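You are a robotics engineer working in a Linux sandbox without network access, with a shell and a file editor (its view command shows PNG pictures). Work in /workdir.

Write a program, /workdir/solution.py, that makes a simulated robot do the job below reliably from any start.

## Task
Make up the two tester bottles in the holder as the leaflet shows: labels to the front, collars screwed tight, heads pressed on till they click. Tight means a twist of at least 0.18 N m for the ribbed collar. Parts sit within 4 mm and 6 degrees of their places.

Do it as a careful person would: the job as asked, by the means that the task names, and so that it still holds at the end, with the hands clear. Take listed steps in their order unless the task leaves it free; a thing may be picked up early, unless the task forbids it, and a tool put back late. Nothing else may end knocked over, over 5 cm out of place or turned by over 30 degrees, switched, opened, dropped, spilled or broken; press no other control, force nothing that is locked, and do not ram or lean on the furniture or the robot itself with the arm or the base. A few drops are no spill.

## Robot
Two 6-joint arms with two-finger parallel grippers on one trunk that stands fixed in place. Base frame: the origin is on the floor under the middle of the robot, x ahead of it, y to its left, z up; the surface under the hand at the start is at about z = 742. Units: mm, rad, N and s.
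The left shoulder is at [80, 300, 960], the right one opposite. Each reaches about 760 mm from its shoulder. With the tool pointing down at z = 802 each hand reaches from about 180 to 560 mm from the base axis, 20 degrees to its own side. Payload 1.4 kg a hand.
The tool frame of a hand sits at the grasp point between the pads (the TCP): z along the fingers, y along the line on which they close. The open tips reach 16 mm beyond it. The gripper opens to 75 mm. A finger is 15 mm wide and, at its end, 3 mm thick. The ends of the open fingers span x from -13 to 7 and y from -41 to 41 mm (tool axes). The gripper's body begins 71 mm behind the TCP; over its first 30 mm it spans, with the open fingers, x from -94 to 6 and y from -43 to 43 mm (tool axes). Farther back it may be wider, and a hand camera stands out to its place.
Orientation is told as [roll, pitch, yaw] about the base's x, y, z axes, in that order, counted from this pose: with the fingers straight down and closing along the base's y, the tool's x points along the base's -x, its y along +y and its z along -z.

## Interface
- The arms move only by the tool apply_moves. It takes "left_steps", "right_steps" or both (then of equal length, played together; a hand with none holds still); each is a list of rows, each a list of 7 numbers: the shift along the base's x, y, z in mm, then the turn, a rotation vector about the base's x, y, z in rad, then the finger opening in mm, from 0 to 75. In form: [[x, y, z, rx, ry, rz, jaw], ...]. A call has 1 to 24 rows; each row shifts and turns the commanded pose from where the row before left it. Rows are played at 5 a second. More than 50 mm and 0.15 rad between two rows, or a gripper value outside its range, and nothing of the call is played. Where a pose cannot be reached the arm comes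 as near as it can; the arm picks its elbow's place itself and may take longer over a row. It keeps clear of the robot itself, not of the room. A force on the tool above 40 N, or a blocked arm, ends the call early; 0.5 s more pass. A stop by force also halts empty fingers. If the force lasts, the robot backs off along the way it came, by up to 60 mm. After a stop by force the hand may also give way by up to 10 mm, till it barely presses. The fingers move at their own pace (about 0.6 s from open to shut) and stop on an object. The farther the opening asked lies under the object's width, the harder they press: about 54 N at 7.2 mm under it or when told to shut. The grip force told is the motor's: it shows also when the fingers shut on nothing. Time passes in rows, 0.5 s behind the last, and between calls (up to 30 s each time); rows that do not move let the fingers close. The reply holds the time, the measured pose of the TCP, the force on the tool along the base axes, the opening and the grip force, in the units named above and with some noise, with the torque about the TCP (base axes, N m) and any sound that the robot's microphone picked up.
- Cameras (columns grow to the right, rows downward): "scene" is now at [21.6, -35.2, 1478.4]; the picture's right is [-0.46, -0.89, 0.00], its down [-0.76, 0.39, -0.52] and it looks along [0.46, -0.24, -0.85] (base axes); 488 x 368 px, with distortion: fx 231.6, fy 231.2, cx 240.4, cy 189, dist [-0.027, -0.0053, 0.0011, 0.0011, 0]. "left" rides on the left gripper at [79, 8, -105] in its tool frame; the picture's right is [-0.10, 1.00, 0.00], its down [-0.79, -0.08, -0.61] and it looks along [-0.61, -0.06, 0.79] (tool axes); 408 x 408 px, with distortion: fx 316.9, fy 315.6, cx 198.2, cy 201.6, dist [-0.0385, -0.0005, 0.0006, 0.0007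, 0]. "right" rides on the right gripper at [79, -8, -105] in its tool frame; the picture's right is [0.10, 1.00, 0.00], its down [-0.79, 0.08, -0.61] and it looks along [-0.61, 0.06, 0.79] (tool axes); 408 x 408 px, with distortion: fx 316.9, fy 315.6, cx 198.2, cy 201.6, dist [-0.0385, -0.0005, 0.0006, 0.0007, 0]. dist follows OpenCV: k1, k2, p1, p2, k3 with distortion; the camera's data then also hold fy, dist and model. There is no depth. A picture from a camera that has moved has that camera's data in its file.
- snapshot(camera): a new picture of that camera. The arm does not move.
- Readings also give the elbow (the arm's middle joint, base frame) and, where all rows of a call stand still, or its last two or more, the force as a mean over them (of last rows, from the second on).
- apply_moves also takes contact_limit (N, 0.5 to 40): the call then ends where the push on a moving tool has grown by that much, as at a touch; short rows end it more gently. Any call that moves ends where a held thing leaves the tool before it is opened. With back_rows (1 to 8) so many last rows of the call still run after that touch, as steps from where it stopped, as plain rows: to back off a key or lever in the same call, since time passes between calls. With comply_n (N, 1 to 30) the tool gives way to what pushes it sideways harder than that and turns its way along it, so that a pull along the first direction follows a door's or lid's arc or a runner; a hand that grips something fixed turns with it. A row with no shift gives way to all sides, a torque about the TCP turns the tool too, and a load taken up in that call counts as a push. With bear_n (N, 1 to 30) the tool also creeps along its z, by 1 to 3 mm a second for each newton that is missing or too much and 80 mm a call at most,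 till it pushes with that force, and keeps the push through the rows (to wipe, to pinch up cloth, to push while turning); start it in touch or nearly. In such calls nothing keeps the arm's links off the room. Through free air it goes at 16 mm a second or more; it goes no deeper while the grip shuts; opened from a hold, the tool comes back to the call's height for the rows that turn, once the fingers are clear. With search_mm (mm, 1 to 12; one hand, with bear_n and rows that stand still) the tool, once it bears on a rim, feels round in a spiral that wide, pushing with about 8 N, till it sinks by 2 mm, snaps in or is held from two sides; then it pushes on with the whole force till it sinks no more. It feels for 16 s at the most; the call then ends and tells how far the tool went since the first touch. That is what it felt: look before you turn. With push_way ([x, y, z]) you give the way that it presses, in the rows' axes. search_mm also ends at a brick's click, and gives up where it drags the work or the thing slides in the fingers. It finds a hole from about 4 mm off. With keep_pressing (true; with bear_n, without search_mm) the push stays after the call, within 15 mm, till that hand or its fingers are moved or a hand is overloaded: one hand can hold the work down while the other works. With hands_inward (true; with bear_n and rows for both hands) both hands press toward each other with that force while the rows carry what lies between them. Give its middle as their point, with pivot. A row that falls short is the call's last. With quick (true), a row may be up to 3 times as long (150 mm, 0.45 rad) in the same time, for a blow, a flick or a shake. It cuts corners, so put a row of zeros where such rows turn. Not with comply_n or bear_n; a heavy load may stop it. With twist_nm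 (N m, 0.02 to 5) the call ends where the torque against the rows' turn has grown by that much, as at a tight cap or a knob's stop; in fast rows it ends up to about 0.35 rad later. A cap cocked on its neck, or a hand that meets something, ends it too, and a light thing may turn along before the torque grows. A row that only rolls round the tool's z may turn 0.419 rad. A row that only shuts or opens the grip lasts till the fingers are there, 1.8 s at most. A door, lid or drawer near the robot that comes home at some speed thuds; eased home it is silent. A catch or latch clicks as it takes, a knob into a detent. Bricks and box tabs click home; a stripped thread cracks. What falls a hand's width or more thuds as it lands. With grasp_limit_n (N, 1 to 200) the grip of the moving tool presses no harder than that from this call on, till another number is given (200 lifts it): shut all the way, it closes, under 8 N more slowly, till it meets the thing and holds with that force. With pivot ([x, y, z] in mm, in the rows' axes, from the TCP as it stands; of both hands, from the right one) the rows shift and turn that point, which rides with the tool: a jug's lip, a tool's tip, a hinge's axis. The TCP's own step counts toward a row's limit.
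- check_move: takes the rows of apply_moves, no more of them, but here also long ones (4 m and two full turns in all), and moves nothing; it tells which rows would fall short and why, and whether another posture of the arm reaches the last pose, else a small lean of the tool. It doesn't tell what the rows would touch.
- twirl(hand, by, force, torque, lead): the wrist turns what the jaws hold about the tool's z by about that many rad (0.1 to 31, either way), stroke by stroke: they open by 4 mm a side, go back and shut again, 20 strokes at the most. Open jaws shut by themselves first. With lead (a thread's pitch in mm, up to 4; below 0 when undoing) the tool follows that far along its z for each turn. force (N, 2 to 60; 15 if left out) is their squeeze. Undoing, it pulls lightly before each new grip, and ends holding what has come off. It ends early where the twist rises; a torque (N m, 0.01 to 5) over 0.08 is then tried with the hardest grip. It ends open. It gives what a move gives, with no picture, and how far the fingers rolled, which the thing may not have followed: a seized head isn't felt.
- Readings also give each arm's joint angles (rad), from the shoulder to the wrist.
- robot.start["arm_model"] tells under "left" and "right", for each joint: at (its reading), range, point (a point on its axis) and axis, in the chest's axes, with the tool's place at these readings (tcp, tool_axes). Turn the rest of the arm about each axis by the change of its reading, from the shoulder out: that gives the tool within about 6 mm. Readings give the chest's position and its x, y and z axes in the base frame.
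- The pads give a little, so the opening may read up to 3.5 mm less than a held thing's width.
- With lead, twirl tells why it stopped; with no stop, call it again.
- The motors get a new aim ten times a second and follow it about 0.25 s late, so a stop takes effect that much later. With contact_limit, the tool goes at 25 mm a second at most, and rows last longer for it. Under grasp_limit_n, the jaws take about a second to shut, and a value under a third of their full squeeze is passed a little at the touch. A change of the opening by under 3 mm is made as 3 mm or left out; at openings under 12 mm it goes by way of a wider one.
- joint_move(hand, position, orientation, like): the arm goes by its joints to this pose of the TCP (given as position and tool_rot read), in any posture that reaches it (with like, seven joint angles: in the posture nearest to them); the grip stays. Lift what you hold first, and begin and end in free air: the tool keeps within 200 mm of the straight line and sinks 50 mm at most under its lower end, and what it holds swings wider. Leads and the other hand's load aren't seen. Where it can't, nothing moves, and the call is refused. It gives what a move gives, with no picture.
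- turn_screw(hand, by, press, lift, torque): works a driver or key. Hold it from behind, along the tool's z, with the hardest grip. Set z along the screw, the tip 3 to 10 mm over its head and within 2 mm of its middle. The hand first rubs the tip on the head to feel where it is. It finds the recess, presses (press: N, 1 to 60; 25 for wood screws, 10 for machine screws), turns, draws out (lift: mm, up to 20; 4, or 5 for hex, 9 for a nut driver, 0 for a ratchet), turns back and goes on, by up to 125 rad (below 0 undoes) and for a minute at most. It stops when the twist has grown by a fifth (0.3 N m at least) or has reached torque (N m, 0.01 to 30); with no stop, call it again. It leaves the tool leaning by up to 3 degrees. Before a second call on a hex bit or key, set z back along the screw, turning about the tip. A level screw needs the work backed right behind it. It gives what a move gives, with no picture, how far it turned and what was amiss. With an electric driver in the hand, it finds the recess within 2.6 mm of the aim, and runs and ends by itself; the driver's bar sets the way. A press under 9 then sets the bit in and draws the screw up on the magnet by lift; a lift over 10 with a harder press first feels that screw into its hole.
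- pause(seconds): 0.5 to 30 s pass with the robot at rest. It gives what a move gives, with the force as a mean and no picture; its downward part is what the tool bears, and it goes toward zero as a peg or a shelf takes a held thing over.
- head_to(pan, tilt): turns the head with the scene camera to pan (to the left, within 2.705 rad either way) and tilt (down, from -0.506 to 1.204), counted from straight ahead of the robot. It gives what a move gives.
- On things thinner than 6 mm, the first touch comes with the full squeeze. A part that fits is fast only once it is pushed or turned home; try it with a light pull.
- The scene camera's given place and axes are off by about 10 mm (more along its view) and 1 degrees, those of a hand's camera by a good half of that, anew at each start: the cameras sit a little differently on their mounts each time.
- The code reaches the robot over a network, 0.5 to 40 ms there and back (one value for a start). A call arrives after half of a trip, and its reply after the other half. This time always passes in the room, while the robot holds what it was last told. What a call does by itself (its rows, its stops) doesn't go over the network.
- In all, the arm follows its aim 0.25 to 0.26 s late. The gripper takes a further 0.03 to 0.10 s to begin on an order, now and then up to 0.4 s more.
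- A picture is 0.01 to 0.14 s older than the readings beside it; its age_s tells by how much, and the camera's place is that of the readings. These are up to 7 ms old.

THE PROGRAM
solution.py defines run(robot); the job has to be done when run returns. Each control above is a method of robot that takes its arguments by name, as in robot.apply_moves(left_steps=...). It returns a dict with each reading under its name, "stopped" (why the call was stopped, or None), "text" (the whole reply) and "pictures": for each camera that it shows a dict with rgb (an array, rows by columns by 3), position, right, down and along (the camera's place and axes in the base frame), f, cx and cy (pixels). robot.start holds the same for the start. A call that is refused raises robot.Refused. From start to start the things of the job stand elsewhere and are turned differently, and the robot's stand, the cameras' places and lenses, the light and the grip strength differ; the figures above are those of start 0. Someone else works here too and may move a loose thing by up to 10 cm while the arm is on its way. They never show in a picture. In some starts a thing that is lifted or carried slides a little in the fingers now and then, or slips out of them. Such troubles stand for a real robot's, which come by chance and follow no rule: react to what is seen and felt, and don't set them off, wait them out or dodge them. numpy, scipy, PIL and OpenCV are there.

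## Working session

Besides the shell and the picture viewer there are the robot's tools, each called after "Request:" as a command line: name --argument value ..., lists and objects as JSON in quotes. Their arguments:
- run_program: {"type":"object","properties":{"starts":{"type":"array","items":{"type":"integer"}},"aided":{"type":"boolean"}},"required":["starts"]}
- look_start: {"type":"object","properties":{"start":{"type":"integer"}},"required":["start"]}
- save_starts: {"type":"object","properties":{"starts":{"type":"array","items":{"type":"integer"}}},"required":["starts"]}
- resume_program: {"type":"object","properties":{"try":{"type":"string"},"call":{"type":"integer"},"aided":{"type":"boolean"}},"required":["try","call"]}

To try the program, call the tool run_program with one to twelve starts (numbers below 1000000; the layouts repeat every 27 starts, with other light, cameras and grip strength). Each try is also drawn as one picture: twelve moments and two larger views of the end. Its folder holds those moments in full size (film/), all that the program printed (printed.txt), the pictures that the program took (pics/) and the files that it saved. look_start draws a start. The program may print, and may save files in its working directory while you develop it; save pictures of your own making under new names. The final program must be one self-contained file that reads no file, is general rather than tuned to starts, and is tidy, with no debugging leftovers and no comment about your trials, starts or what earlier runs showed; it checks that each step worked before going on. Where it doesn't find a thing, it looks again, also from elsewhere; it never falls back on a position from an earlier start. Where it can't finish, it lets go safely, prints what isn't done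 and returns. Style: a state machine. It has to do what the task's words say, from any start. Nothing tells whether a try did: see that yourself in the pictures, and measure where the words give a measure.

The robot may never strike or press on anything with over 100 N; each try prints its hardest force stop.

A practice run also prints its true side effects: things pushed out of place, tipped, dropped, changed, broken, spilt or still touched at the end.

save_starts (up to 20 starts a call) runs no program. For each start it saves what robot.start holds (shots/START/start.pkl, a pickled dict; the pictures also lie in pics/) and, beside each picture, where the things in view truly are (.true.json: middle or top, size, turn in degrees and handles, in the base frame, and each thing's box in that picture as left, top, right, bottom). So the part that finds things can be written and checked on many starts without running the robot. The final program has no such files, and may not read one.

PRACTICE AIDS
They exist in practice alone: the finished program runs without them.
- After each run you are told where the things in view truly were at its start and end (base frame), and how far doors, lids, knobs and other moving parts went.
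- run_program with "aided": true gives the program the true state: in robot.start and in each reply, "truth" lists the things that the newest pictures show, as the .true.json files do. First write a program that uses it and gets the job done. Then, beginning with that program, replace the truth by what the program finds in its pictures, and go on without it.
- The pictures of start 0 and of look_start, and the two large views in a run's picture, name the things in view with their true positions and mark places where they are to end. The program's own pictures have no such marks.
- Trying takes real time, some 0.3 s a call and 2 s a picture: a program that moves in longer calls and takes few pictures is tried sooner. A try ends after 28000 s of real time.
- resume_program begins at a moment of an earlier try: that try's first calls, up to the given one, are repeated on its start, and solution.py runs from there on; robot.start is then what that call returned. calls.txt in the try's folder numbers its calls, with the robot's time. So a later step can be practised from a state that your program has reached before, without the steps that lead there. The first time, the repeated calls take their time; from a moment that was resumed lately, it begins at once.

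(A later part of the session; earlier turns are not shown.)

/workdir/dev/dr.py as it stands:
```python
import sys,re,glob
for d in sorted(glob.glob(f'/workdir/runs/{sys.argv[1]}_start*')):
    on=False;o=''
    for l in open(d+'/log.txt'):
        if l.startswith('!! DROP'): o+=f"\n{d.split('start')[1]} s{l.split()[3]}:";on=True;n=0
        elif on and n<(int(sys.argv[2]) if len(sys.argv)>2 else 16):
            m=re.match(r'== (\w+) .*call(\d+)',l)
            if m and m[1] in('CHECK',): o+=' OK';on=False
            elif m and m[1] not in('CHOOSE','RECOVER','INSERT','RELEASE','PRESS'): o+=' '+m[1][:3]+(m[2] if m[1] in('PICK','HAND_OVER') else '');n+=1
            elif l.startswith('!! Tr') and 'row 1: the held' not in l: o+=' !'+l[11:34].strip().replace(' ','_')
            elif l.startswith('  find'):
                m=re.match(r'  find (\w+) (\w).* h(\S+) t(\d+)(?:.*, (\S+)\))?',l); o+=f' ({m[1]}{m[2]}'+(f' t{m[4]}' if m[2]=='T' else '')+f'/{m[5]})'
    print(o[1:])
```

```bash
cd /workdir; python3 dev/dr.py 037 10 | sed -E 's/ \([a-z0-9]+F\/[^)]*\)/ F/g' | cut -c1-330
```

```text
73 s4: LOC (pu0T t88/90) PIC214 CAR OK
74 s4: LOC (pu0T t82/86) PIC200 CAR OK
75 s4: LOC F F F F F F F F F F F F !it_is_nowhere_to_be_see LOC F F F F F F F F F F F F F F F F F !it_is_nowhere_to_be_see LOC F F F F F F F F F F F F F F F (pu0T t105/86) PIC598 CAR OK
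76 s0: LOC (grboT t90/90) PIC67 F SET PIC96 CAR OK
76 s1: LOC (piboT t90/90) PIC185 RAK LOC (piboT t90/90) PIC205 RAK LOC (piboT t90/90) PIC226 !the_fingers_missed_it PIC244 !the_fingers_missed_it PIC260
77 s4: LOC F F F (pu0T t87/86) PIC220 CAR OK
77 s5: LOC (pu0T t86/86) PIC310 HAN320 CAR OK
77 s8: LOC (he0T t74/72) PIC615 CAR !its_nozzle_points_anoth SET LOC F (he1T t0/0) PIC670 CAR OK
77 s9: LOC (he0T t178/180) PIC775 !the_fingers_missed_it PIC789 HAN799 SET LOC (he0T t0/0) PIC845 CAR OK
78 s4: LOC (pu0T t89/90) PIC199 CAR OK
78 s8: LOC (he0T t178/180) PIC585 CAR OK
78 s9: LOC F (he0T t100/93) PIC773 HAN784 SET LOC (he0T t76/72) PIC812 RAK !it_can't_be_got_at LOC (he0T t77/72) PIC824 RAK
79 s4: LOC (pu0T t104/0) PIC219 CAR OK
80 s4: LOC F F (pu0T t84/85) PIC214 CAR OK
80 s5: LOC F F F F F F F F F !it_is_nowhere_to_be_see LOC F F F F F F F F F F F !it_is_nowhere_to_be_see LOC F F F F F F F F F F F F F F F !it_is_nowhere_to_be_see LOC F F F F F F F F F F F F !it_is_nowhere_to_be_see LOC F F F F F F F F F F F F F F F F !it_is_nowhere_to_be_see LOC F F F F F F F F F F F F !it_is_nowhere_to_be_see
81 s1: LOC (piboT t96/96) PIC94 SET F F PIC118 CAR OK
81 s2: LOC (grriT t0/0) PIC182 !it_is_not_where_it_was LOC (grriT t0/0) PIC199 CAR OK
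81 s3: LOC (piriT t1/0) PIC257 CAR OK
81 s4: LOC F F F F F F F F F F F F F F F F F F F F !it_is_nowhere_to_be_see LOC F F F F F F F F F (pu0T t99/82) PIC580 CAR OK
82 s1: LOC (piboT t90/90) PIC99 SET PIC126 CAR OK
82 s2: LOC (grriT t0/0) PIC190 CAR OK
82 s3: LOC (piriT t0/0) PIC244 CAR OK
82 s4: LOC (pu0T t87/86) PIC299 CAR OK
82 s5: LOC (pu0T t86/86) PIC394 CAR OK
82 s8: LOC (he0T t0/0) PIC654 CAR OK
```

```bash
cd /workdir && ls && wc -l src/*.py && cat mk.sh && cat lg.sh && ls runs 2>/dev/null | tail -5
```

```text
dev
ed.py
lg.sh
mk.sh
pics
runs
shots
solution.py
src
src_v1
src_v2
src_v3
src_v4
src_v5
start0
tab.py
   182 src/a_geometry.py
   260 src/b_shapes.py
   142 src/c_vision.py
   395 src/d_world.py
   157 src/e_finder.py
   388 src/f_planner.py
   143 src/g_hands.py
   110 src/h_eyes.py
   514 src/j_job.py
  2291 total
#!/bin/bash
# mk.sh [extra python lines | file]
cd /workdir; { for f in src/[a-y]_*.py; do cat $f; echo; done; cat dev/z_dev.py; for a in "$@"; do if [ -f "$a" ]; then cat "$a"; else echo "$a"; fi; done; } > solution.py; python3 -c "import solution"
#!/bin/bash
# lg.sh RUN from to [calls]: log section, pictures reduced to the working part
python3 - "$@" <<'P'
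import sys,re,glob
r=sys.argv[1];d=sorted(glob.glob(f'/workdir/runs/{r}*' if '_' not in r else f'/workdir/runs/{r.split("_")[0]}_start{r.split("_")[1]}'))[0]
N=['grbo','pibo','grri','piri','pu0','pu1','co0','co1','he0','he1'];on=False;i=-1
for l in open(d+'/log.txt'):
    m=re.match(r'== \w+ step(-?\d+)',l)
    if m: i=int(m[1])
    if on and re.search(sys.argv[3],l): break
    on=on or re.search(sys.argv[2],l)
    if not on: continue
    k=l[:7]
    if l.startswith('  p') and k==globals().get('last'): continue
    last=k
    if l.startswith('   ') and len(sys.argv)<5 and not l.startswith('    ^'): continue
    if l.startswith('  p') and i>=0: l=re.sub(r' (ho|bobo|pubo|grbo|pibo|grri|piri|pu\d|co\d|he\d)(\d+:\d+)',lambda m:m[0] if m[1] in(N[i],N[i%2] if i>1 else 'ho',N[4+i%2] if i>5 else '') else '',l)
    print(re.sub(r'\[ ','[',re.sub(r'(?<=\S) +',' ',l.rstrip()))[:330])
P
037_start78
037_start79
037_start80
037_start81
037_start82
```

```bash
cd /workdir && cat src/j_job.py
```

```text
# ------------------------------------------------------------------------------------------ job

BOTTLE_HOLDS = (Hold(height=147, width=23.4, force=25, pad=(-2, 0, 4)),)
RING_HOLDS = (Hold(height=10.5, width=36.5, force=12, pad=(0, 0, 9)),)
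PUMP_HOLDS = (Hold(height=166, width=11.4, force=20, pad=(-1, 0, 6)),
              Hold(height=128, width=13.6, force=20, pad=(0, 0, 11), spare=True),
              *(Hold(height=height, width=5.1, force=20, pad=(0, 0, 12), spare=True) for height in (95, 55, 15)))
COLLAR_HOLDS = (Hold(height=13, width=32, force=20, pad=(-1, 0, 7)),
                Hold(height=10, width=32, force=20, pad=(0, 0, 10.5), spare=True))
HEAD_HOLDS = (Hold(height=16, width=24, force=30, pad=(-1, 0, 6), azimuths=(-20, -10, 0, 10, 20, 160, 170, 180, 190, 200)),
              Hold(height=14.5, width=24, force=20, pad=(0, 0, 12), azimuths=(-130, -50, 0, 50, 130, 180), spare=True),
              Hold(height=3, width=16.6, force=20, pad=(0, 0, 11), spare=True))
PUMP_SEAT = NECK_TOP - FLANGE
RACK_PLACES = shift([(RACK_X, y, RACK_TOP - FLANGE) for y in (RACK_HOLE_Y, -RACK_HOLE_Y)])
THREAD_LENGTH, THREAD_PITCH = 6.0, 3.0
FIRM_GRIP, HARDEST_PRESS, EMPTY_GAP = 45, 31, 2
SCREWING, PROVING = (29, 0.45), (11, 0.38)  # the pace of a stroke and the twist that ends it
PROOFS = 4  # how often in a row a collar has to withstand the twist
SETBACKS_PER_STEP, PICKS_PER_STEP = 8, 16


def leaflet(world):
    """The steps in the leaflet's order, the green bottle's part before the pink one's."""
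    steps = [Step(bottle, BOTTLE_HOLDS, world.holder, shift((POCKET_X, y, PLATE_TOP)), (POCKET_TOP - PLATE_TOP,))
             for bottle, y in zip(world.bottles, (POCKET_Y, -POCKET_Y))]
    for parts, holds, seat, gates, proud in ((world.rings, RING_HOLDS, SHOULDER_TOP, (NECK_TOP - SHOULDER_TOP,), 0),
                                             (world.pumps, PUMP_HOLDS, PUMP_SEAT, (FLANGE + 2, 36), 0),
                                             (world.collars, COLLAR_HOLDS, NECK_TOP - 15, (53, 35, 25, 16), THREAD_LENGTH),
                                             (world.heads, HEAD_HOLDS, PUMP_SEAT + STEM_STEP, (STEM_TOP - STEM_STEP,), 0)):
        steps += [Step(part, holds, bottle, shift(seat * Z), gates, proud) for part, bottle in zip(parts, world.bottles)]
    return steps


class State(Enum):
    SURVEY = auto()
    INSPECT = auto()
    CHOOSE = auto()
    LOCATE = auto()
    PICK = auto()
    RAKE = auto()
    HAND_OVER = auto()
    SET_ASIDE = auto()
    CARRY = auto()
    INSERT = auto()
    PRESS = auto()
    RELEASE = auto()
    CHECK = auto()
    TIGHTEN = auto()
    RECOVER = auto()
    FINISH = auto()
    DONE = auto()


class Job:
    """The state machine. Each state is a method that gives the next state, or raises Trouble."""

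    def __init__(self, robot):
        self.robot, self.world = robot, World(robot.start)
        self.planner = Planner(self.world)
        self.hands = {arm: Hand(robot, self.planner, arm) for arm in self.world.arms.values()}
        self.eyes = Eyes(robot, self.planner, self.hands)
        self.steps = leaflet(self.world)
        self.step, self.transfer = self.steps[0], None
        self.state = self.fallback = State.SURVEY

    @property
    def hand(self):
        return self.hands[self.transfer.arm]

    @property
    def helper(self):
        return self.hands[self.world.other(self.transfer.arm)]

    def run(self):
        while self.state is not State.DONE:
            self.advance()

    def advance(self):
        try:
            self.state = getattr(self, self.state.name.lower())()
        except (Trouble, self.robot.Refused) as trouble:
            print(f"{self.step}: {trouble}")
            self.step.setbacks += 1
            self.state = State.RECOVER if self.step.setbacks <= SETBACKS_PER_STEP else State.FINISH

    def survey(self):
        """Clears the view and finds the large things with the head's camera, or else with the raised hands."""
        world, (left, right) = self.world, self.hands.values()
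        for hand in (left, right):
            hand.swing()
            self.eyes.set_camera(hand.arm)
        wanted = [world.holder, world.pump_board, *world.bottles, world.bottle_board]
        for thing in wanted:
            world.lose(thing)
        for hand, angle in ((None, 0), (None, 25), (None, -25), (left, -20), (right, -20), (None, 10), (None, -10)):
            if hand:
                hand.swing(angle * DEG)
                self.eyes.look(hand.arm.name)
            else:
                self.robot.head_to(pan=angle * DEG, tilt=1.0)
                self.eyes.look("scene")
            if all(thing.known or self.eyes.find(thing, origin(world.holder.pose) if world.holder.known else BENCH_MIDDLE, 480)
                   for thing in wanted):
                for bottle in world.bottles:
                    self.eyes.find(bottle, origin(bottle.pose), 50)
                self.fallback = State.INSPECT
                return State.INSPECT
            if hand:
                hand.swing()
        raise Trouble(f"the {next(thing.name for thing in wanted if not thing.known)} is not to be seen")

    def inspect(self):
        """Looks at the work with each hand, which finds the small parts and the arm's own errors."""
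        world = self.world
        for arm, board, parts in ((world.arms["left"], world.bottle_board, world.rings),
                                  (world.arms["right"], world.pump_board, world.collars + world.heads)):
            middle = carry(world.holder.pose, 30 * Z)
            for part in parts:
                world.lose(part, board.pose)
            self.hands[world.other(arm)].park()
            self.eyes.go_and_look(arm, middle, distance=400, behind=[world.holder])
            for aside in (-25 * DEG, 25 * DEG):
                spot = carry(board.pose, 60 * Z)
                matches = self.eyes.go_and_look(arm, spot, arm.bearing(spot) + aside, 300)
                for part in parts:
                    if not part.known or matches[part].due > 30 and matches[part].share < 0.65:
                        self.eyes.find(part, spot, 220)
            if board is world.pump_board:
                for pump, place in zip(world.pumps, board.pose @ RACK_PLACES):
                    world.put(pump, place, spread((1, 1, 0), (1.5, 1.5, 0.3)), board, frame=place @ shift(FLANGE * Z))
                self.eyes.go_and_look(arm, carry(board.pose, (RACK_X, 0, RACK_TOP)), distance=260, dip=20 * DEG, behind=[board])
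            for aside in (-30 * DEG, 30 * DEG):
                self.eyes.go_and_look(arm, middle, arm.bearing(middle) + aside, 240, behind=[world.holder])
            self.hands[arm].park()
        self.fallback = State.CHOOSE
        return State.CHOOSE

    def choose(self):
        """Takes the first step that is not done, after a glance whether the large things still stand where they did."""
        step = next((step for step in self.steps if not step.done), None)
        if step is None:
            return State.FINISH
        self.step = step
        self.eyes.glance("scene")
        if step.placed:
            return State.TIGHTEN
        if not step.part.known:
            return State.LOCATE
        if not step.part.hand:
            return State.PICK
        if self.transfer.stop is None:
            return State.CARRY
        return State.HAND_OVER if self.transfer.sequel else State.SET_ASIDE

    def views_of(self, point, dip, behind=()):
        """Brings one hand's camera after the other to see a point."""
        for arm in sorted(self.hands, key=lambda arm: -arm.side * point[1]):
            self.hands[self.world.other(arm)].park()
            azimuth = arm.bearing(point) + self.world.random.normal(0, 0.15 * self.step.setbacks)
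            if self.eyes.go_and_look(arm, point, azimuth, 260, dip, behind):
                yield arm

    def locate(self):
        """Searches for the part: in the seat or the rack that it may have dropped into, then on the bench, from
        the place where it was last seen outward."""
        world, step, part = self.world, self.step, self.step.part
        last = carry(part.pose, part.shape.middle) * (X + Y) + origin(world.table.pose) * Z
        nests = [(step.base, step.seat @ shift(step.proud * Z), State.CHECK)]
        nests += [(world.pump_board, place, State.PICK) for pump, place in zip(world.pumps, RACK_PLACES) if pump is part]
        for base, place, onward in nests:
            pinch = place @ shift(step.hold.height * Z)
            if np.linalg.norm((origin(base.pose @ pinch) - last)[:2]) < 70:
                for _ in self.views_of(origin(base.pose @ pinch), 25 * DEG, [base, *world.stack_on(base)]):
                    if self.eyes.confirm(part, base.pose @ place, base.pose @ pinch, base):
                        return onward
        for spot in self.search_spots(last):
            for arm in self.views_of(spot + 55 * Z, 55 * DEG):
                if any(self.eyes.examine(arm, part, hint) for hint in self.eyes.hints(part, spot, 250)):
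                    return State.PICK
        raise Trouble("it is nowhere to be seen")

    def search_spots(self, last):
        """Where to look: at the last place, where the head's camera makes the part out, and round about."""
        yield last
        for hand in self.hands.values():
            hand.park()
        self.eyes.look("scene")
        yield from self.eyes.hints(self.step.part, last, 450)
        yield from last + 170 * compass(6)

    def pick(self):
        """Grips the part and lifts it free."""
        self.step.picks += 1
        if self.step.picks > PICKS_PER_STEP:
            raise Trouble("no grip on it has served")
        if not self.plan_transfer():
            return State.RAKE
        self.helper.park()
        self.grasp(self.transfer)
        self.hand.move(shift(self.planner.lift_height(self.step.part) * Z) @ self.hand.arm.pose)
        return State.CHOOSE

    def grasp(self, transfer):
        """Goes up to the part under the hand's camera and shuts the fingers on it."""
        world, part = self.world, self.step.part
        hand, arm, hold, grip = self.hands[transfer.arm], transfer.arm, transfer.hold, transfer.grip
        hand.open(min(hand.opening, hold.opening))
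        hand.travel(backed_off(part.pose @ grip))
        hand.open(hold.opening)
        world.loosen(part, spread((0, 0, 3), (2, 2, 0)), shift(origin(part.pose @ grip)))
        self.expect(self.eyes.glance(arm.name)[part].good)
        self.check_nozzle()
        hand.move(backed_off(part.pose @ grip, 18))
        self.expect(not self.eyes.look(arm.name)[part].bad)
        hand.settle(part.pose @ grip, 0.8)
        self.expect(not self.eyes.look(arm.name)[part].bad)
        hand.shut(hold.force)
        if not -5 < arm.gap - hold.width < 2 or arm.gap < EMPTY_GAP:
            raise Trouble("the fingers missed it")
        self.transfer = transfer
        self.take_up()

    def plan_transfer(self):
        """Finds a grip, if need be with a narrow opening or a spare hold. Of two parts that are alike,
        the other may go first."""
        step = self.step
        alike = [each for each in self.steps if each.part.shape is step.part.shape and each.part.known and not each.placed]
        for spares, slack, each in itertools.product((False, True), (16, 8), alike):
            self.transfer = cheapest(self.planner.transfer(replace(step, part=each.part), replace(hold, slack=slack))
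                                     for hold in step.holds if (hold.spare or each.toppled) == spares)
            if self.transfer:
                step.part, each.part = each.part, step.part
                return True
        return False

    def rake(self):
        """Draws a part that can't be gripped where it is into the open with the shut fingers."""
        part, stroke = self.step.part, self.planner.rake(self.step)
        if not stroke:
            self.world.lose(part)
            raise Trouble("it can't be got at")
        arm, (outside, *tools), run = stroke
        hand, ways = self.hands[arm], shift(-origin(part.pose)) @ tools
        self.hands[self.world.other(arm)].park()
        hand.open(0.0)
        hand.travel(outside)
        for way in ways:
            self.eyes.look(arm.name)
            hand.move(shift(origin(part.pose)) @ way, 6)
        hand.move(outside)
        self.world.lose(part, shift(run) @ part.pose)
        return State.LOCATE

    def expect(self, seen):
        """A part that is not seen at its place is given up for lost, unless a hand holds it."""
        if not seen:
            if not self.step.part.hand:
                self.world.lose(self.step.part)
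            raise Trouble("it is not where it was")

    def check_nozzle(self):
        if self.step.part in self.world.heads and not self.eyes.heading_holds(self.step.part):
            raise Trouble("its nozzle points another way than it seemed")

    def take_up(self):
        """Enters the part as held: the fingers have brought its axis into their middle plane."""
        part, arm = self.step.part, self.transfer.arm
        across, pinch = arm.pose[:3, 1], carry(part.pose, self.transfer.hold.height * Z)
        centred = aligned(part.pose, z_axis(part.pose) - across * (across @ z_axis(part.pose)), pinch)
        centred = shift(across * (across @ (origin(arm.pose) - pinch))) @ centred
        self.world.put(part, centred, spread(3, (1.5, 0.7, 1.5)), beside=arm, hand=arm, frame=arm.pose)

    def tool_for(self, goal):
        """The tool pose that brings the held part to a goal; a round part keeps its heading."""
        part = self.step.part
        if part.shape.round:
            goal = pose(aligned(part.pose, z_axis(goal))[:3, :3], origin(goal))
        return goal @ inverse(part.local)

    def watch(self, sway=0.0):
        """Looks with both hands how the held part sits in the fingers and over its base, which a touch may sway."""
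        world, part, base, tool = self.world, self.step.part, self.step.base, self.hand.arm.pose
        if base in world.bottles:
            world.jostle(world.stack_on(base), spread((0.5, 0.5, 0.3), (0.3, 0.3, 0)), base.pose)
            world.tie(base, world.holder, aligned(base.pose, z_axis(world.holder.pose)), spread((sway + 0.1, sway + 0.1, 90), 100))
        self.world.loosen(part, spread(0.7, 0.4), tool)
        return [self.eyes.track(part, hand.arm.name, spread((2, 6, 2), (3, 1, 3)), tool) for hand in (self.hand, self.helper)]

    def bring_helper(self, points, behind):
        """Has the free hand look at the held part from the side."""
        arm = self.transfer.arm
        facing = np.arctan2(-arm.pose[0, 1], arm.pose[1, 1])
        return self.eyes.go_and_look(self.helper.arm, points, facing + arm.side * 85 * DEG, 220, 20 * DEG, behind)

    def hand_over(self):
        """Holds a part that was picked up the wrong way round out to the other hand."""
        part, giver, hold = self.step.part, self.hand, self.transfer.hold
        self.helper.park()
        giver.travel(self.transfer.stop @ self.transfer.grip)
        self.world.loosen(part, spread((2, 6, 2), (2, 0.5, 2)), giver.arm.pose)
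        self.bring_helper(carry(part.pose, self.step.hold.height * Z), [part])
        if not any(match.good for match in self.watch()):
            raise Trouble("it can't be made out in the fingers")
        picks = [[0 if arm is giver.arm else np.inf] for arm in self.hands]
        meeting = self.planner.handover(self.step, hold, inverse(part.local)[None], np.array(picks))
        if meeting is None:
            return State.SET_ASIDE
        self.helper.park()
        giver.travel(meeting.stop @ meeting.grip)
        self.grasp(meeting.sequel)
        giver.open(hold.opening)
        giver.withdraw()
        return State.CHOOSE

    def set_aside(self):
        """Puts the part down on the table, to take it again with another grip."""
        part, hand, stop = self.step.part, self.hand, self.transfer.stop
        if stop is None or self.transfer.sequel:
            stop = self.planner.nearest_stop(part, self.transfer.hold)
        self.helper.park()
        hand.travel(shift(30 * Z) @ stop @ inverse(part.local))
        self.bring_helper(carry(part.pose, part.shape.middle), [part])
        self.watch()
        hand.move(self.tool_for(shift(6 * Z) @ stop), 6)
        self.watch()
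        hand.move(self.tool_for(stop), 3)
        self.let_go()
        self.world.set_down(part, stop, 3)
        hand.withdraw()
        if not self.eyes.look(hand.arm.name)[part].good or self.step.setbacks > 1:
            self.world.lose(part)
        return State.CHOOSE

    def let_go(self):
        part, hand = self.step.part, self.hand
        self.world.put(part, part.pose, spread(2, 2), beside=part, frame=hand.arm.pose)
        hand.open(self.transfer.hold.opening)

    def carry(self):
        """Brings the part over its seat."""
        step, hand, arm = self.step, self.hand, self.transfer.arm
        part, rise = step.part, step.entry + self.planner.HOVER
        tools = step.goal @ turn(Z, np.arange(0, 360, 5) * DEG if part.shape.round else np.zeros(1)) @ inverse(part.local)
        stack = self.world.stack_on(step.base)
        cost = self.planner.handling_cost(arm, tools, rise, self.transfer.hold, stack + [part])
        if not np.isfinite(cost.min()):
            return State.SET_ASIDE
        self.helper.park()
        hand.travel(shift(rise * Z) @ tools[cost.argmin()])
        self.world.jostle(stack, (1 + step.setbacks) * spread((0, 0, 1), (1, 1, 0)), step.base.pose)
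        self.world.loosen(part, spread((1, 3, 1), (1.5, 0.3, 1.5)), arm.pose)
        if self.bring_helper(carry(step.goal, np.outer(step.entry + np.array([-10, 0, 15]), Z)), stack + [part])[step.base].bad:
            raise Trouble(f"the {step.base.name} is not where it was")
        if not any(match.good for match in self.watch()):
            raise Trouble("it can't be made out in the fingers")
        if np.linalg.norm(step_between(arm.pose, self.tool_for(step.goal))[:3]) > 14 * DEG:
            raise Trouble("it has turned in the fingers")
        return State.PRESS if part in self.world.heads else State.INSERT

    def line_up(self, above):
        """Steers the held part by sight to a point in the frame of its seat."""
        for _ in range(4):
            self.hand.settle(self.tool_for(self.step.goal @ shift(above)), 0.7)
            self.watch()
            if np.linalg.norm((origin(self.step.offset) - above)[:2]) < 1:
                break

    def insert(self):
        """Lowers the part through each narrow place; where it catches, it is lifted and tried a little aside."""
        step, hand = self.step, self.hand
        for gate in step.gates:
            for tries, aside in enumerate([0 * Z, 0 * Z, *1.3 * compass(4)]):
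                if tries or gate == step.entry or np.linalg.norm(origin(step.offset) - (gate + 4) * Z) > 1.5:
                    self.line_up((gate + 4) * Z + aside)
                hand.move(self.tool_for(step.goal @ shift((gate - 6) * Z + aside)), 5)
                self.watch(sway=2)
                if origin(step.offset)[2] < gate - 2:
                    break
            else:
                raise Trouble("it catches on the way to its seat")
        hand.move(self.tool_for(step.goal @ shift((step.proud + 0.3) * Z)), 5)
        return State.RELEASE

    def press(self):
        """Presses the head on until it clicks. It can't be turned after that, so its nozzle is checked first."""
        step, hand = self.step, self.hand
        hand.shut(FIRM_GRIP)
        self.eyes.look(hand.arm.name)
        self.check_nozzle()
        self.line_up((step.entry + 3) * Z)
        hand.move(self.tool_for(step.goal @ shift((step.entry - 2) * Z)), 3)
        home = self.tool_for(step.goal)
        step.done = hand.press(home, HARDEST_PRESS)
        hand.move(home)
        return State.RELEASE

    def release(self):
        self.world.jostle(self.world.stack_on(self.step.base), spread((0, 0, 0.5), (0.7, 0.7, 0)), self.step.base.pose)
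        self.let_go()
        self.hand.withdraw()
        return State.CHECK

    def check(self):
        """Sees whether the part stays at its seat; the head's camera has the best view of a label."""
        step, world = self.step, self.world
        if step.part in world.bottles:
            self.eyes.look("scene")
        pinch = step.part.pose @ shift(step.hold.height * Z)
        matches = [self.eyes.track(step.part, arm.name, spread(5, 4), pinch)
                   for arm in sorted(self.hands, key=lambda arm: -np.linalg.norm(origin(arm.pose) - origin(pinch)))]
        seen = any(match.good for match in matches)
        self.expect(seen or step.done)
        if not seen or not step.sits(step.proud):
            raise Trouble("it does not sit right")
        if step.part in world.heads and not step.done and origin(step.offset)[2] > 1.2:
            raise Trouble("it did not click")
        world.tie(step.part, step.base, self.levelled(step.proud), spread((0.3, 0.3, 30), (3, 3, 0.4)))
        step.placed, step.done = True, not step.proud
        return State.CHOOSE

    def levelled(self, height):
        """The part's pose at a height over its seat, turned as it is now."""
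        goal = self.step.goal
        return pose(aligned(self.step.part.pose, z_axis(goal))[:3, :3], carry(goal, height * Z))

    def tighten(self):
        """Takes the collar with a grip that has room to turn, and screws it tight."""
        step, world = self.step, self.world
        arm, tools = self.planner.stroke(step)
        grips = inverse(step.goal) @ tools
        self.transfer = Transfer(arm, step.hold, grips[0])
        hand, proud = self.hand, np.clip(origin(step.offset)[2], 0, step.proud)
        self.helper.park()
        hand.open(min(hand.opening, step.hold.opening))
        hand.travel(backed_off(shift(proud * Z) @ tools[0]))
        hand.open(step.hold.opening)
        world.jostle(world.stack_on(step.base), step.setbacks * spread(0.5, (1, 1, 0)), step.base.pose)
        if self.eyes.look(arm.name)[step.part].bad:
            raise Trouble("it is not where it was")
        hand.move(shift(proud * Z) @ step.goal @ grips[0])
        self.eyes.look(arm.name)
        tight = self.screw(grips, proud)
        hand.withdraw()
        world.jostle(world.stack_on(step.base), spread((0.1, 0.1, 2), (1.5, 1.5, 0)), step.base.pose)
        for each in self.steps:
            if each.base is step.base and each.placed:
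                play = 1.2 if each.part in world.rings else 0.4
                world.put(each.part, each.goal, spread((0.2, 0.2, 0), (play, play, 2 if each is step else 0.3)), step.base,
                          frame=step.goal)
        if not self.eyes.look(arm.name)[step.part].good or not step.sits() or not tight:
            raise Trouble("it did not go down tight")
        step.done = True
        return State.CHOOSE

    def screw(self, grips, proud):
        """Turns the collar stroke by stroke until it keeps withstanding the twist from a new grip, so that letting
        go does not loosen it; tells whether it came to that."""
        step, hand, arm = self.step, self.hand, self.hand.arm
        swept = np.abs(np.unwrap(heading(grips)) - heading(grips[0]))
        withstood, resisted = 0, False
        for _ in range(int(6 * np.pi / swept[-1]) + 6 * PROOFS):
            heights = np.maximum(proud - swept / (2 * np.pi) * THREAD_PITCH, 0)
            hand.shut(FIRM_GRIP)
            start = arm.pose
            resisted = hand.twist(shift(np.outer(heights - 0.7 * (proud > 0), Z)) @ step.goal @ grips, *(PROVING if resisted else SCREWING))
            turned = -heading(arm.pose @ inverse(start))
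            withstood = withstood + 1 if resisted and turned < 5 * DEG else 0
            hand.open(step.hold.opening)
            if withstood == PROOFS:
                return True
            proud = 0.0 if resisted else heights[-1]
            hand.follow(arm.solve(shift(proud * Z) @ step.goal @ grips[swept <= max(turned, 0)][::-1]), 45)
        return False

    def recover(self):
        """Gets the hands clear after a setback, and notes a part that has left the fingers. A head that is on its
        stem is never pulled at; any other part that keeps giving trouble is taken anew."""
        step = self.step
        hands = sorted(self.hands.values(), key=lambda hand: hand.load is not None)
        for hand in hands:
            arm = hand.arm
            hand.keep_still()
            if hand.load and arm.gap < EMPTY_GAP:
                self.world.lose(hand.load)
            if hand.load in self.world.heads and step.is_in():
                return State.RELEASE
            if hand.load:
                hand.withdraw(shift(self.planner.lift_height(hand.load) * Z) @ arm.pose)
            elif min(self.planner.clearance(arm, arm.joints)) < 12:
                hand.open(hand.opening or min(arm.gap + 12, WIDE_OPEN))
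                hand.withdraw()
        if step.part.hand and step.setbacks % 2 == 0:
            return State.SET_ASIDE
        for hand in hands:
            hand.park()
        return self.fallback

    def finish(self):
        """Puts down what is still held, draws the hands clear and tells what is not done."""
        for means in (self.release,) if self.step.is_in() else (self.set_aside, self.release):
            with contextlib.suppress(Trouble, self.robot.Refused):
                if self.step.part.hand:
                    means()
        for hand in self.hands.values():
            with contextlib.suppress(Trouble, self.robot.Refused):
                hand.park()
        undone = [str(step) for step in self.steps if not (step.placed and step.done)]
        print("Not done: " + "; ".join(undone) if undone else "Both testers are made up.")
        return State.DONE


def run(robot):
    Job(robot).run()
```

```bash
cd /workdir && cat src/f_planner.py
```

```text
# ------------------------------------------------------------------------------------- planning

WIDE_OPEN, TOPPLED = 75.0, 40 * DEG
USUAL_LEANS, ALL_LEANS = np.arange(0, 61, 10), np.arange(-165, 181, 15)


class Trouble(Exception):
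    """Something did not go as planned; the job takes stock and tries again."""


@dataclass
class Hold:
    """How a kind of part is gripped: at what height and width, how hard, and where on the pads.
    A spare hold only serves to bring it to where a proper one can be taken."""
    height: float
    width: float
    force: float
    pad: tuple
    azimuths: tuple = tuple(range(0, 360, 10))
    spare: bool = False
    slack: float = 16.0

    @property
    def opening(self):
        return self.width + self.slack

    def grips(self, leans):
        """Tool poses in the part's frame, by lean and azimuth."""
        axes = leaning(np.array(self.azimuths) * DEG, np.array(leans)[:, None] * DEG)
        return shift(self.height * Z) @ axes @ shift(-np.array(self.pad))


@dataclass
class Step:
    """One part of the leaflet: its seat in the frame of its base, the heights above the seat at which it
    has to pass something narrow, and the height at which it rests until it is screwed or pressed home."""
    part: Thing
    holds: tuple
    base: Thing
    seat: np.ndarray
    gates: tuple
    proud: float = 0.0
    placed: bool = False
    done: bool = False
    setbacks: int = 0
    picks: int = 0

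    def __str__(self):
        return f"{self.part.name} for the {self.base.name}"

    @property
    def hold(self):
        return self.holds[0]

    @property
    def entry(self):
        return self.gates[0]

    @property
    def goal(self):
        return self.base.pose @ self.seat

    @property
    def offset(self):
        return inverse(self.goal) @ self.part.pose

    @property
    def toppled(self):
        return tilt(self.part.pose) > TOPPLED

    def leans(self, hold):
        return ALL_LEANS if self.toppled or hold.spare else USUAL_LEANS

    def is_in(self):
        """Whether the part has passed its first gate."""
        return np.linalg.norm(origin(self.offset)[:2]) < 10 and origin(self.offset)[2] < self.entry

    def sits(self, proud=0.0):
        """Whether the part is at its seat, or at most so far above it."""
        middle = carry(self.offset, self.hold.height * Z) - self.hold.height * Z
        return (np.linalg.norm(middle[:2]) < 4 and -3 < middle[2] < proud + 3 and tilt(self.offset) < 6 * DEG
                and (self.part.shape.round or abs(heading(self.offset)) < 5 * DEG))


@dataclass
class Transfer:
    """An arm and a grip that bring a part to its seat, or else to a stop for a new grip: on the table,
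    or in the air, where the other hand takes it over with the sequel."""
    arm: Arm
    hold: Hold
    grip: np.ndarray
    stop: np.ndarray = None
    cost: float = 0.0
    sequel: "Transfer" = None


def cheapest(transfers):
    return min((each for each in transfers if each and np.isfinite(each.cost)), key=lambda each: each.cost, default=None)


def backed_off(tool, mm=45):
    """Where the tool comes from and leaves to: back along the fingers and, in their plane, somewhat up."""
    return tool @ shift(mm * unit(0.6 * tool[..., 2, :3] * (X + Z) - Z))


def finger_balls(opening):
    return np.vstack([shape.balls + [0, side * opening / 2, 0, 0] for side, shape in FINGERS.items()])


class Planner:
    JOINT_WEIGHTS = np.array([450, 400, 350, 220, 170, 100])
    HOVER = 12.0

    def __init__(self, world):
        self.world, self.arms = world, list(world.arms.values())

    def obstacles(self, without=()):
        """The bodies to stay well clear of, and the floors that fingertips may come close to."""
        world = self.world
        flat = [(TABLE, world.table), (BOTTLE_BOARD, world.bottle_board), (RACK_BOARD, world.pump_board), (PEGS, world.pump_board)]
        walls = world.scenery([*without, *(thing for _, thing in flat)])
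        return (walls + [(RACK, world.pump_board.pose)] * world.pump_board.known,
                [(shape, thing.pose) for shape, thing in flat if thing.known])

    @staticmethod
    def gap_to(bodies, centres, radii, limit):
        result = np.full(centres.shape[:-2], float(limit))
        for shape, T in bodies:
            result = np.minimum(result, (shape.distance(carry(inverse(T), centres), radii + limit) - radii).min(-1))
        return result

    def clearance(self, arm, joints, opening=None, touching=(), mate=None, limit=60):
        """The arm's room at many joint readings: to walls, and to floors and the bodies it is to touch.
        The other arm is where it stands, unless its bodies are given as the mate."""
        held = [thing for thing in self.world.things if thing.hand is arm]
        opening = arm.gap if opening is None else opening
        hand = np.vstack([finger_balls(opening)] + [shape.balls + [0, 0, 0, 4] for shape in (PALM, HAND_CAMERA)]
                         + [np.column_stack([carry(thing.local, thing.shape.balls[:, :3]), thing.shape.balls[:, 3]])
                            for thing in held if thing not in touching])
        frames = arm.frames(joints)
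        centres = np.concatenate([carry(frames[-1], hand[:, :3])]
                                 + [carry(frame, link.balls[:, :3]) for link, frame in zip(LINKS, frames[1:])], -2)
        radii = np.concatenate([hand[:, 3]] + [link.balls[:, 3] for link in LINKS])
        walls, floors = self.obstacles([*held, *touching])
        walls += self.world.other(arm).bulk() if mate is None else mate
        floors += [(thing.shape, thing.pose) for thing in touching if thing not in held]
        upper_arm = len(hand) + np.arange(len(LINKS[0].balls))
        trunk = self.gap_to([(TRUNK, arm.stand())], np.delete(centres, upper_arm, -2), np.delete(radii, upper_arm), 1)
        return np.where(trunk > 0, self.gap_to(walls, centres, radii, limit), trunk), self.gap_to(floors, centres, radii, limit)

    @staticmethod
    def strain(arm, tools):
        """How awkward tool poses are for an arm; infinite out of reach."""
        joints = arm.solve(tools)
        room = joint_room(joints)
        cost = 0.15 / np.maximum(room, 0.01) + 0.3 * (joints[..., 4] - np.pi / 2) ** 2 + 0.15 * joints[..., 5] ** 2
        return np.where(room > 0.07, cost, np.inf)

    def handling_cost(self, arm, tools, rise, hold, touching, mate=()):
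        """Cost of gripping or letting go at tool poses, with the ways in and out; infinite where it can't be."""
        cost = self.strain(arm, tools)
        tools, mate = tools[np.isfinite(cost)], [(shape, poses[np.isfinite(cost)]) for shape, poses in mate]
        ways = np.stack([backed_off(tools, 20), backed_off(tools),
                         *(shift(height * Z) @ tools for height in np.linspace(0, rise, 3 + int(rise / 60)))])
        walls, floors = np.min(self.clearance(arm, arm.solve(ways), hold.opening, touching, mate, 20), 1)
        shut = finger_balls(hold.width)
        floors = np.minimum(floors, self.gap_to(self.obstacles()[1] + mate, carry(tools, shut[:, :3]), shut[:, 3], 20))
        cramped = np.where((walls > 1.5) & (floors > 0), 8 / np.maximum(walls, 1) + 3 / np.clip(floors, 0.3, 3) - 1, np.inf)
        cost[np.isfinite(cost)] = self.strain(arm, ways).max(0) + cramped
        return cost

    def lift_height(self, part):
        """How far a part has to rise before it can move aside freely."""
        walls, heights = self.obstacles([part])[0], np.arange(15.0, 200, 5)
        steps = np.array([10, 20])[:, None, None] * compass(8) + heights[:, None, None, None] * Z
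        room = self.gap_to(walls, carry(shift(steps) @ part.pose, part.shape.balls[:, :3]), part.shape.balls[:, 3], 10)
        return heights[(room > 4).all(1).any(1).argmax()] + 10

    def grip_costs(self, tools, rise, hold, touching):
        return np.array([self.handling_cost(arm, tools, rise, hold, touching) for arm in self.arms])

    def ways_on(self, step, hold, grips, stops):
        """What it costs each arm to bring a part on with each grip: first straight to its seat, then by way
        of each stop and the cheapest chain of grips from there."""
        seats = self.grip_costs(step.goal @ grips, step.entry + self.HOVER, hold, [step.part, *self.world.stack_on(step.base)])
        at_stops = np.reshape([self.grip_costs(stop @ grips, 30, hold, [step.part]) + 6 * tilt(stop) for stop in stops],
                              (-1, *seats.shape))
        if hold.spare:
            return np.concatenate([seats[None] + np.inf, at_stops + 4])
        if step.part.shape.round:
            seats[:] = seats.min(2, keepdims=True)
        after = np.inf
        for _ in range(3):
            onward = np.minimum(seats, (at_stops + after).min(0, initial=np.inf))
            after = 2 + (at_stops + onward).min((1, 2, 3), keepdims=True)
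        return np.concatenate([seats[None], at_stops + after])

    def transfer(self, step, hold):
        """The cheapest way to take a part up with a hold; None if there is none. After setbacks, chance has a say."""
        part, leans, stops = step.part, step.leans(hold), []
        grips = hold.grips(leans)
        picks = self.grip_costs(part.pose @ grips, self.lift_height(part), hold, [part])
        picks += (((leans - 30) / 40) ** 2).clip(0, 1)[:, None] + self.world.random.uniform(0, step.setbacks, picks.shape)
        if not np.isfinite(picks.min()):
            return None
        if hold.spare:
            able = np.isfinite(picks.min(0))
            grips, picks = grips[None, able], picks[:, None, able]
        costs = picks + self.ways_on(step, hold, grips, stops)
        if costs.min() > 7:
            stops = self.stops(part)
            costs = picks + self.ways_on(step, hold, grips, stops)
        if not np.isfinite(costs.min()):
            return self.handover(step, hold, grips.reshape(-1, 4, 4), picks.reshape(2, -1))
        stop, arm, lean, azimuth = np.unravel_index(costs.argmin(), costs.shape)
        return Transfer(self.arms[arm], hold, grips[lean, azimuth], [None, *stops][stop], costs.min())

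    def meetings(self, part, giver, grips, takes, count=40000):
        """Random poses of a part in the air, each with a grip for the giver and one for the other hand that both can reach."""
        random, middle = self.world.random, (330, 0, origin(self.world.table.pose)[2] + 320)
        grip, take = random.integers(len(grips), size=count), random.integers(len(takes), size=count)
        places = pose(Rotation.from_quat(random.normal(size=(count, 4))).as_matrix(), middle + random.uniform(-60, 60, (count, 3)))
        places = places @ shift(-origin(takes[take]))
        strain = self.strain(giver, places @ grips[grip]) + self.strain(self.world.other(giver), places @ takes[take])
        able = np.flatnonzero((strain < 5) & (angle_between(z_axis(grips[grip]), z_axis(takes[take])) > 70 * DEG))[:1500]
        able = able[self.gap_to(self.obstacles([part])[0], carry(places[able], part.shape.balls[:, :3]), part.shape.balls[:, 3], 40) > 30]
        return places[able], grip[able], take[able]

    def handover(self, step, hold, grips, picks):
        """The cheapest way to hold a part out so that the other hand can take it properly; None if there is none."""
        part, stops, takes, options = step.part, self.stops(step.part), step.hold.grips(USUAL_LEANS), []
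        ways, takes = self.ways_on(step, step.hold, takes, stops).reshape(len(stops) + 1, 2, -1), takes.reshape(-1, 4, 4)
        for first, second in [(0, 1), (1, 0)] * 2:
            giver, taker, before, after = self.arms[first], self.arms[second], picks[first], ways[:, second]
            given, taken = np.flatnonzero(np.isfinite(before)), np.flatnonzero(np.isfinite(after.min(0)))
            if not len(given) or not len(taken):
                continue
            places, grip, take = self.meetings(part, giver, grips[given], takes[taken])
            grip, take = given[grip], taken[take]
            giving, taking = places @ grips[grip], places @ takes[take]
            costs = (before[grip] + after.min(0)[take]
                     + self.handling_cost(giver, giving, 0, hold, [part], taker.bulk_at(taker.solve(taking), step.hold.width))
                     + self.handling_cost(taker, taking, 0, step.hold, [part], giver.bulk_at(giver.solve(giving), hold.width)))
            for best in np.argsort(costs)[:1]:
                sequel = Transfer(taker, step.hold, takes[take[best]], [None, *stops][after[:, take[best]].argmin()])
                options.append(Transfer(giver, hold, grips[grip[best]], places[best], costs[best], sequel))
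        return cheapest(options)

    @staticmethod
    def rake_strokes(part, azimuth, length):
        """For many attitudes of the shut fingers, the poses in which they come in over a part, dip behind its far
        edge and draw it toward an azimuth."""
        way, corners = carry(turn(Z, azimuth), X), carry(part.pose, part.shape.corners)
        slants, rolls, leans = (grid.ravel() * DEG for grid in np.meshgrid((25, 40, 50, 57), (-90, 90), range(-10, 51, 10)))
        faces, tips = turn(Z, azimuth) @ turn(Y, slants), finger_balls(0)
        tools = shift(corners.mean(0)) @ faces @ leaning(rolls, leans) @ shift((3, 0, -8))
        lowest = (carry(tools, tips[:, :3])[..., 2] - tips[:, 3]).min(1)
        tools = shift(np.outer(corners[:, 2].max() - 7 - lowest, Z)) @ tools
        behind = (7 - np.einsum("nci,ni->nc", corners - origin(tools)[:, None], faces[:, :3, 0]).min(1)) / np.cos(slants)
        over, out = 12 * Z, (length + 5) * way
        path = np.array([out + 30 * way + 4 * over, out + over, over, 0 * Z, out])
        return shift(path[:, None] - np.outer(behind, way)) @ tools

    def rake(self, step):
        """An arm, its poses and the part's shift for drawing a part to where it can be gripped; None if it can't be."""
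        part, options = step.part, []
        hold = step.holds[:2][-1] if step.toppled else step.hold
        grips = hold.grips(step.leans(hold))
        walls, floors = self.obstacles([part])
        for azimuth, length in itertools.product(np.arange(0, 360, 15) * DEG, (25, 40, 55, 70)):
            run = carry(turn(Z, azimuth), np.outer(np.linspace(0, length, 10), X))
            swept = carry(shift(run) @ part.pose, part.shape.balls[:, :3]), part.shape.balls[:, 3]
            if any((gaps < max(gaps[0], -3) - 1).any() for gaps in (self.gap_to(walls, *swept, 9), self.gap_to(floors, *swept, 0))):
                continue
            grip = self.grip_costs(shift(run[-1]) @ part.pose @ grips, 25, hold, [part]).min()
            for arm in self.arms if np.isfinite(grip) else ():
                strokes = self.rake_strokes(part, azimuth, length)
                ways = np.linspace(strokes[:-1], strokes[1:], 4, axis=1)
                room, under = np.min(self.clearance(arm, arm.solve(ways), 0, [part], [], 20), 2)
                cost = self.strain(arm, strokes).max(0) + 30 / np.maximum(room.min(0), 1) + grip + length / 100
                cost[(room.min(0) < 3) | (under[:-1].min(0) < 0)] = np.inf
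                options.append((cost.min(), arm, strokes[:, cost.argmin()], run[-1]))
        cost, *best = min(options, key=lambda option: option[0], default=[np.inf])
        return best if np.isfinite(cost) else None

    def stroke(self, step):
        """An arm and a row of grips, clockwise about the seat, with which a part is screwed on."""
        tools, options = shift(origin(step.goal)) @ step.hold.grips(range(10, 61, 10))[:, ::-1], []
        for arm in self.arms:
            cost = self.handling_cost(arm, tools, step.proud, step.hold, self.world.stack_on(step.base))
            for count in range(4, 13):
                windows = (np.arange(cost.shape[1])[:, None] + np.arange(count)) % cost.shape[1]
                total = cost[:, windows].max(-1) + 30 / count
                lean, first = np.unravel_index(total.argmin(), total.shape)
                options.append((total.min(), arm, tools[lean, windows[first]]))
        cost, arm, tools = min(options, key=lambda option: option[0])
        if not np.isfinite(cost):
            raise Trouble(f"no room to turn the {step.part.name}")
        return arm, tools

    def free_spots(self, part):
        """Places on the table, in front of the work, with room all around."""
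        top = origin(self.world.table.pose)[2]
        spots = np.array([(x, y, top) for x in range(240, 460, 20) for y in range(-360, 361, 20)], float)
        walls, floors = self.obstacles([part])
        need = max(60, 15 + np.ptp(carry(part.shape.attitudes[0], part.shape.corners)[:, :2], axis=0).max() / 2)
        return spots[self.gap_to(walls + floors[1:], spots[:, None] + 4 * Z, np.zeros(1), need) >= need]

    def stops(self, part, lying_too=False):
        """Poses on the table in which a part can be put down."""
        spots = self.free_spots(part)
        spots = [spots[np.linalg.norm(spots[:, :2] - wish, axis=1).argmin()]
                 for wish in ((340, 0), (380, 160), (380, -160), (380, 340), (380, -340)) if len(spots)]
        return np.reshape([shift(spot) @ turn(Z, np.arange(0, 360, 30) * DEG) @ attitude for spot in spots
                           for attitude in part.shape.attitudes if lying_too or tilt(attitude) < TOPPLED], (-1, 4, 4))

    def nearest_stop(self, part, hold):
        """The pose on the table, or just over it, that a held part is most easily put down in."""
        stops = np.vstack([shift(height * Z) @ self.stops(part, True) for height in (0, 4, 10)])
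        lowest = carry(stops, part.shape.corners)[..., 2].min(1)
        cost = self.handling_cost(part.hand, stops @ inverse(part.local), 30, hold, [part]) + 10 * tilt(stops) + lowest
        if not np.isfinite(cost).any():
            raise Trouble(f"no room to put the {part.name} down")
        return stops[cost.argmin()]

    def route(self, arm, goal, margin):
        """Joint waypoints to a goal that keep a margin from everything, but for the first and last stretch;
        if need be, a narrower one."""
        ends = np.array([arm.joints, goal])
        at_ends = np.minimum(*self.clearance(arm, ends, limit=margin))

        def distance(a, b):
            return np.linalg.norm((a - b) * self.JOINT_WEIGHTS, axis=-1)

        def free(joints):
            need = np.minimum(margin, (at_ends - 2 + 0.1 * distance(joints[:, None], ends)).min(1))
            return np.minimum(*self.clearance(arm, joints, limit=margin)) >= need

        def passable(a, b):
            return free(np.linspace(a, b, int(distance(a, b) / 12) + 2)).all()

        if passable(*ends):
            return ends
        random, tools = self.world.random, arm.frames(ends)[-1]
        inward = unit((origin(arm.foot) - origin(tools)) * [1, 1, 0])
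        vias = [shift(up * Z + back * inward) @ tools for up in (0, 60, 130, 220) for back in (0, 70, 150) if up or back]
        between = arm.frames(np.linspace(*ends, 60))[-1]
        vias.append(stepped(between, random.normal((0, -0.1, 0, -70, 0, 90), (0.1, 0.2, 0.2, 70, 70, 70), (60, 6))))
        vias = arm.solve(np.vstack(vias))
        vias = vias[joint_room(vias) > 0.05]
        nodes = np.vstack([ends, vias[free(vias)]])
        lengths, checked = distance(nodes[:, None], nodes) + 40, set()
        for _ in range(400):
            before = dijkstra(lengths, indices=1, return_predecessors=True)[1]
            if before[0] < 0:
                break
            chain = [0]
            while chain[-1] != 1:
                chain.append(before[chain[-1]])
            for a, b in zip(chain, chain[1:]):
                if (a, b) not in checked and not passable(nodes[a], nodes[b]):
                    lengths[a, b] = lengths[b, a] = 0
                    break
                checked.add((a, b))
            else:
                return nodes[chain]
        if margin > 8:
            return self.route(arm, goal, margin / 2)
        raise Trouble(f"no free way for the {arm.name} arm")

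    def viewpoint(self, arm, points, azimuth, distance, margin, dip=35 * DEG, behind=()):
        """A tool pose whose camera sees the points, looking as nearly as may be from the wished side and distance."""
        ranges, dips, azimuths = (grid.ravel() for grid in np.meshgrid(
            distance * np.array([0.85, 1, 1.2, 1.5, 1.9]), np.arange(5, 66, 12) * DEG, azimuth + np.arange(-120, 121, 15) * DEG))
        cameras = leaning(azimuths, 52 * DEG - dips) @ arm.camera_mount
        eyes = points.mean(0) - ranges[:, None] * z_axis(cameras)
        tools = pose(cameras[:, :3, :3], eyes) @ inverse(arm.camera_mount)
        cost = (self.strain(arm, tools) + 2.5 * np.abs(np.log(ranges / distance))
                + 1.5 * (azimuths - azimuth) ** 2 + 2 * (dips - dip) ** 2)
        able = np.flatnonzero(np.isfinite(cost))
        able = able[np.minimum(*self.clearance(arm, arm.solve(tools[able]), WIDE_OPEN, limit=margin)) >= margin]
        able = able[np.argsort(cost[able])][:40]
        if not len(able):
            return None
        bodies = self.world.scenery(behind) + self.world.other(arm).bulk()
        hidden = [np.mean(cast(bodies, eye, unit(points - eye))[0] < np.linalg.norm(points - eye, axis=1) - 3) for eye in eyes[able]]
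        return tools[able[np.argmin(cost[able] + 6 * np.array(hidden))]]
```

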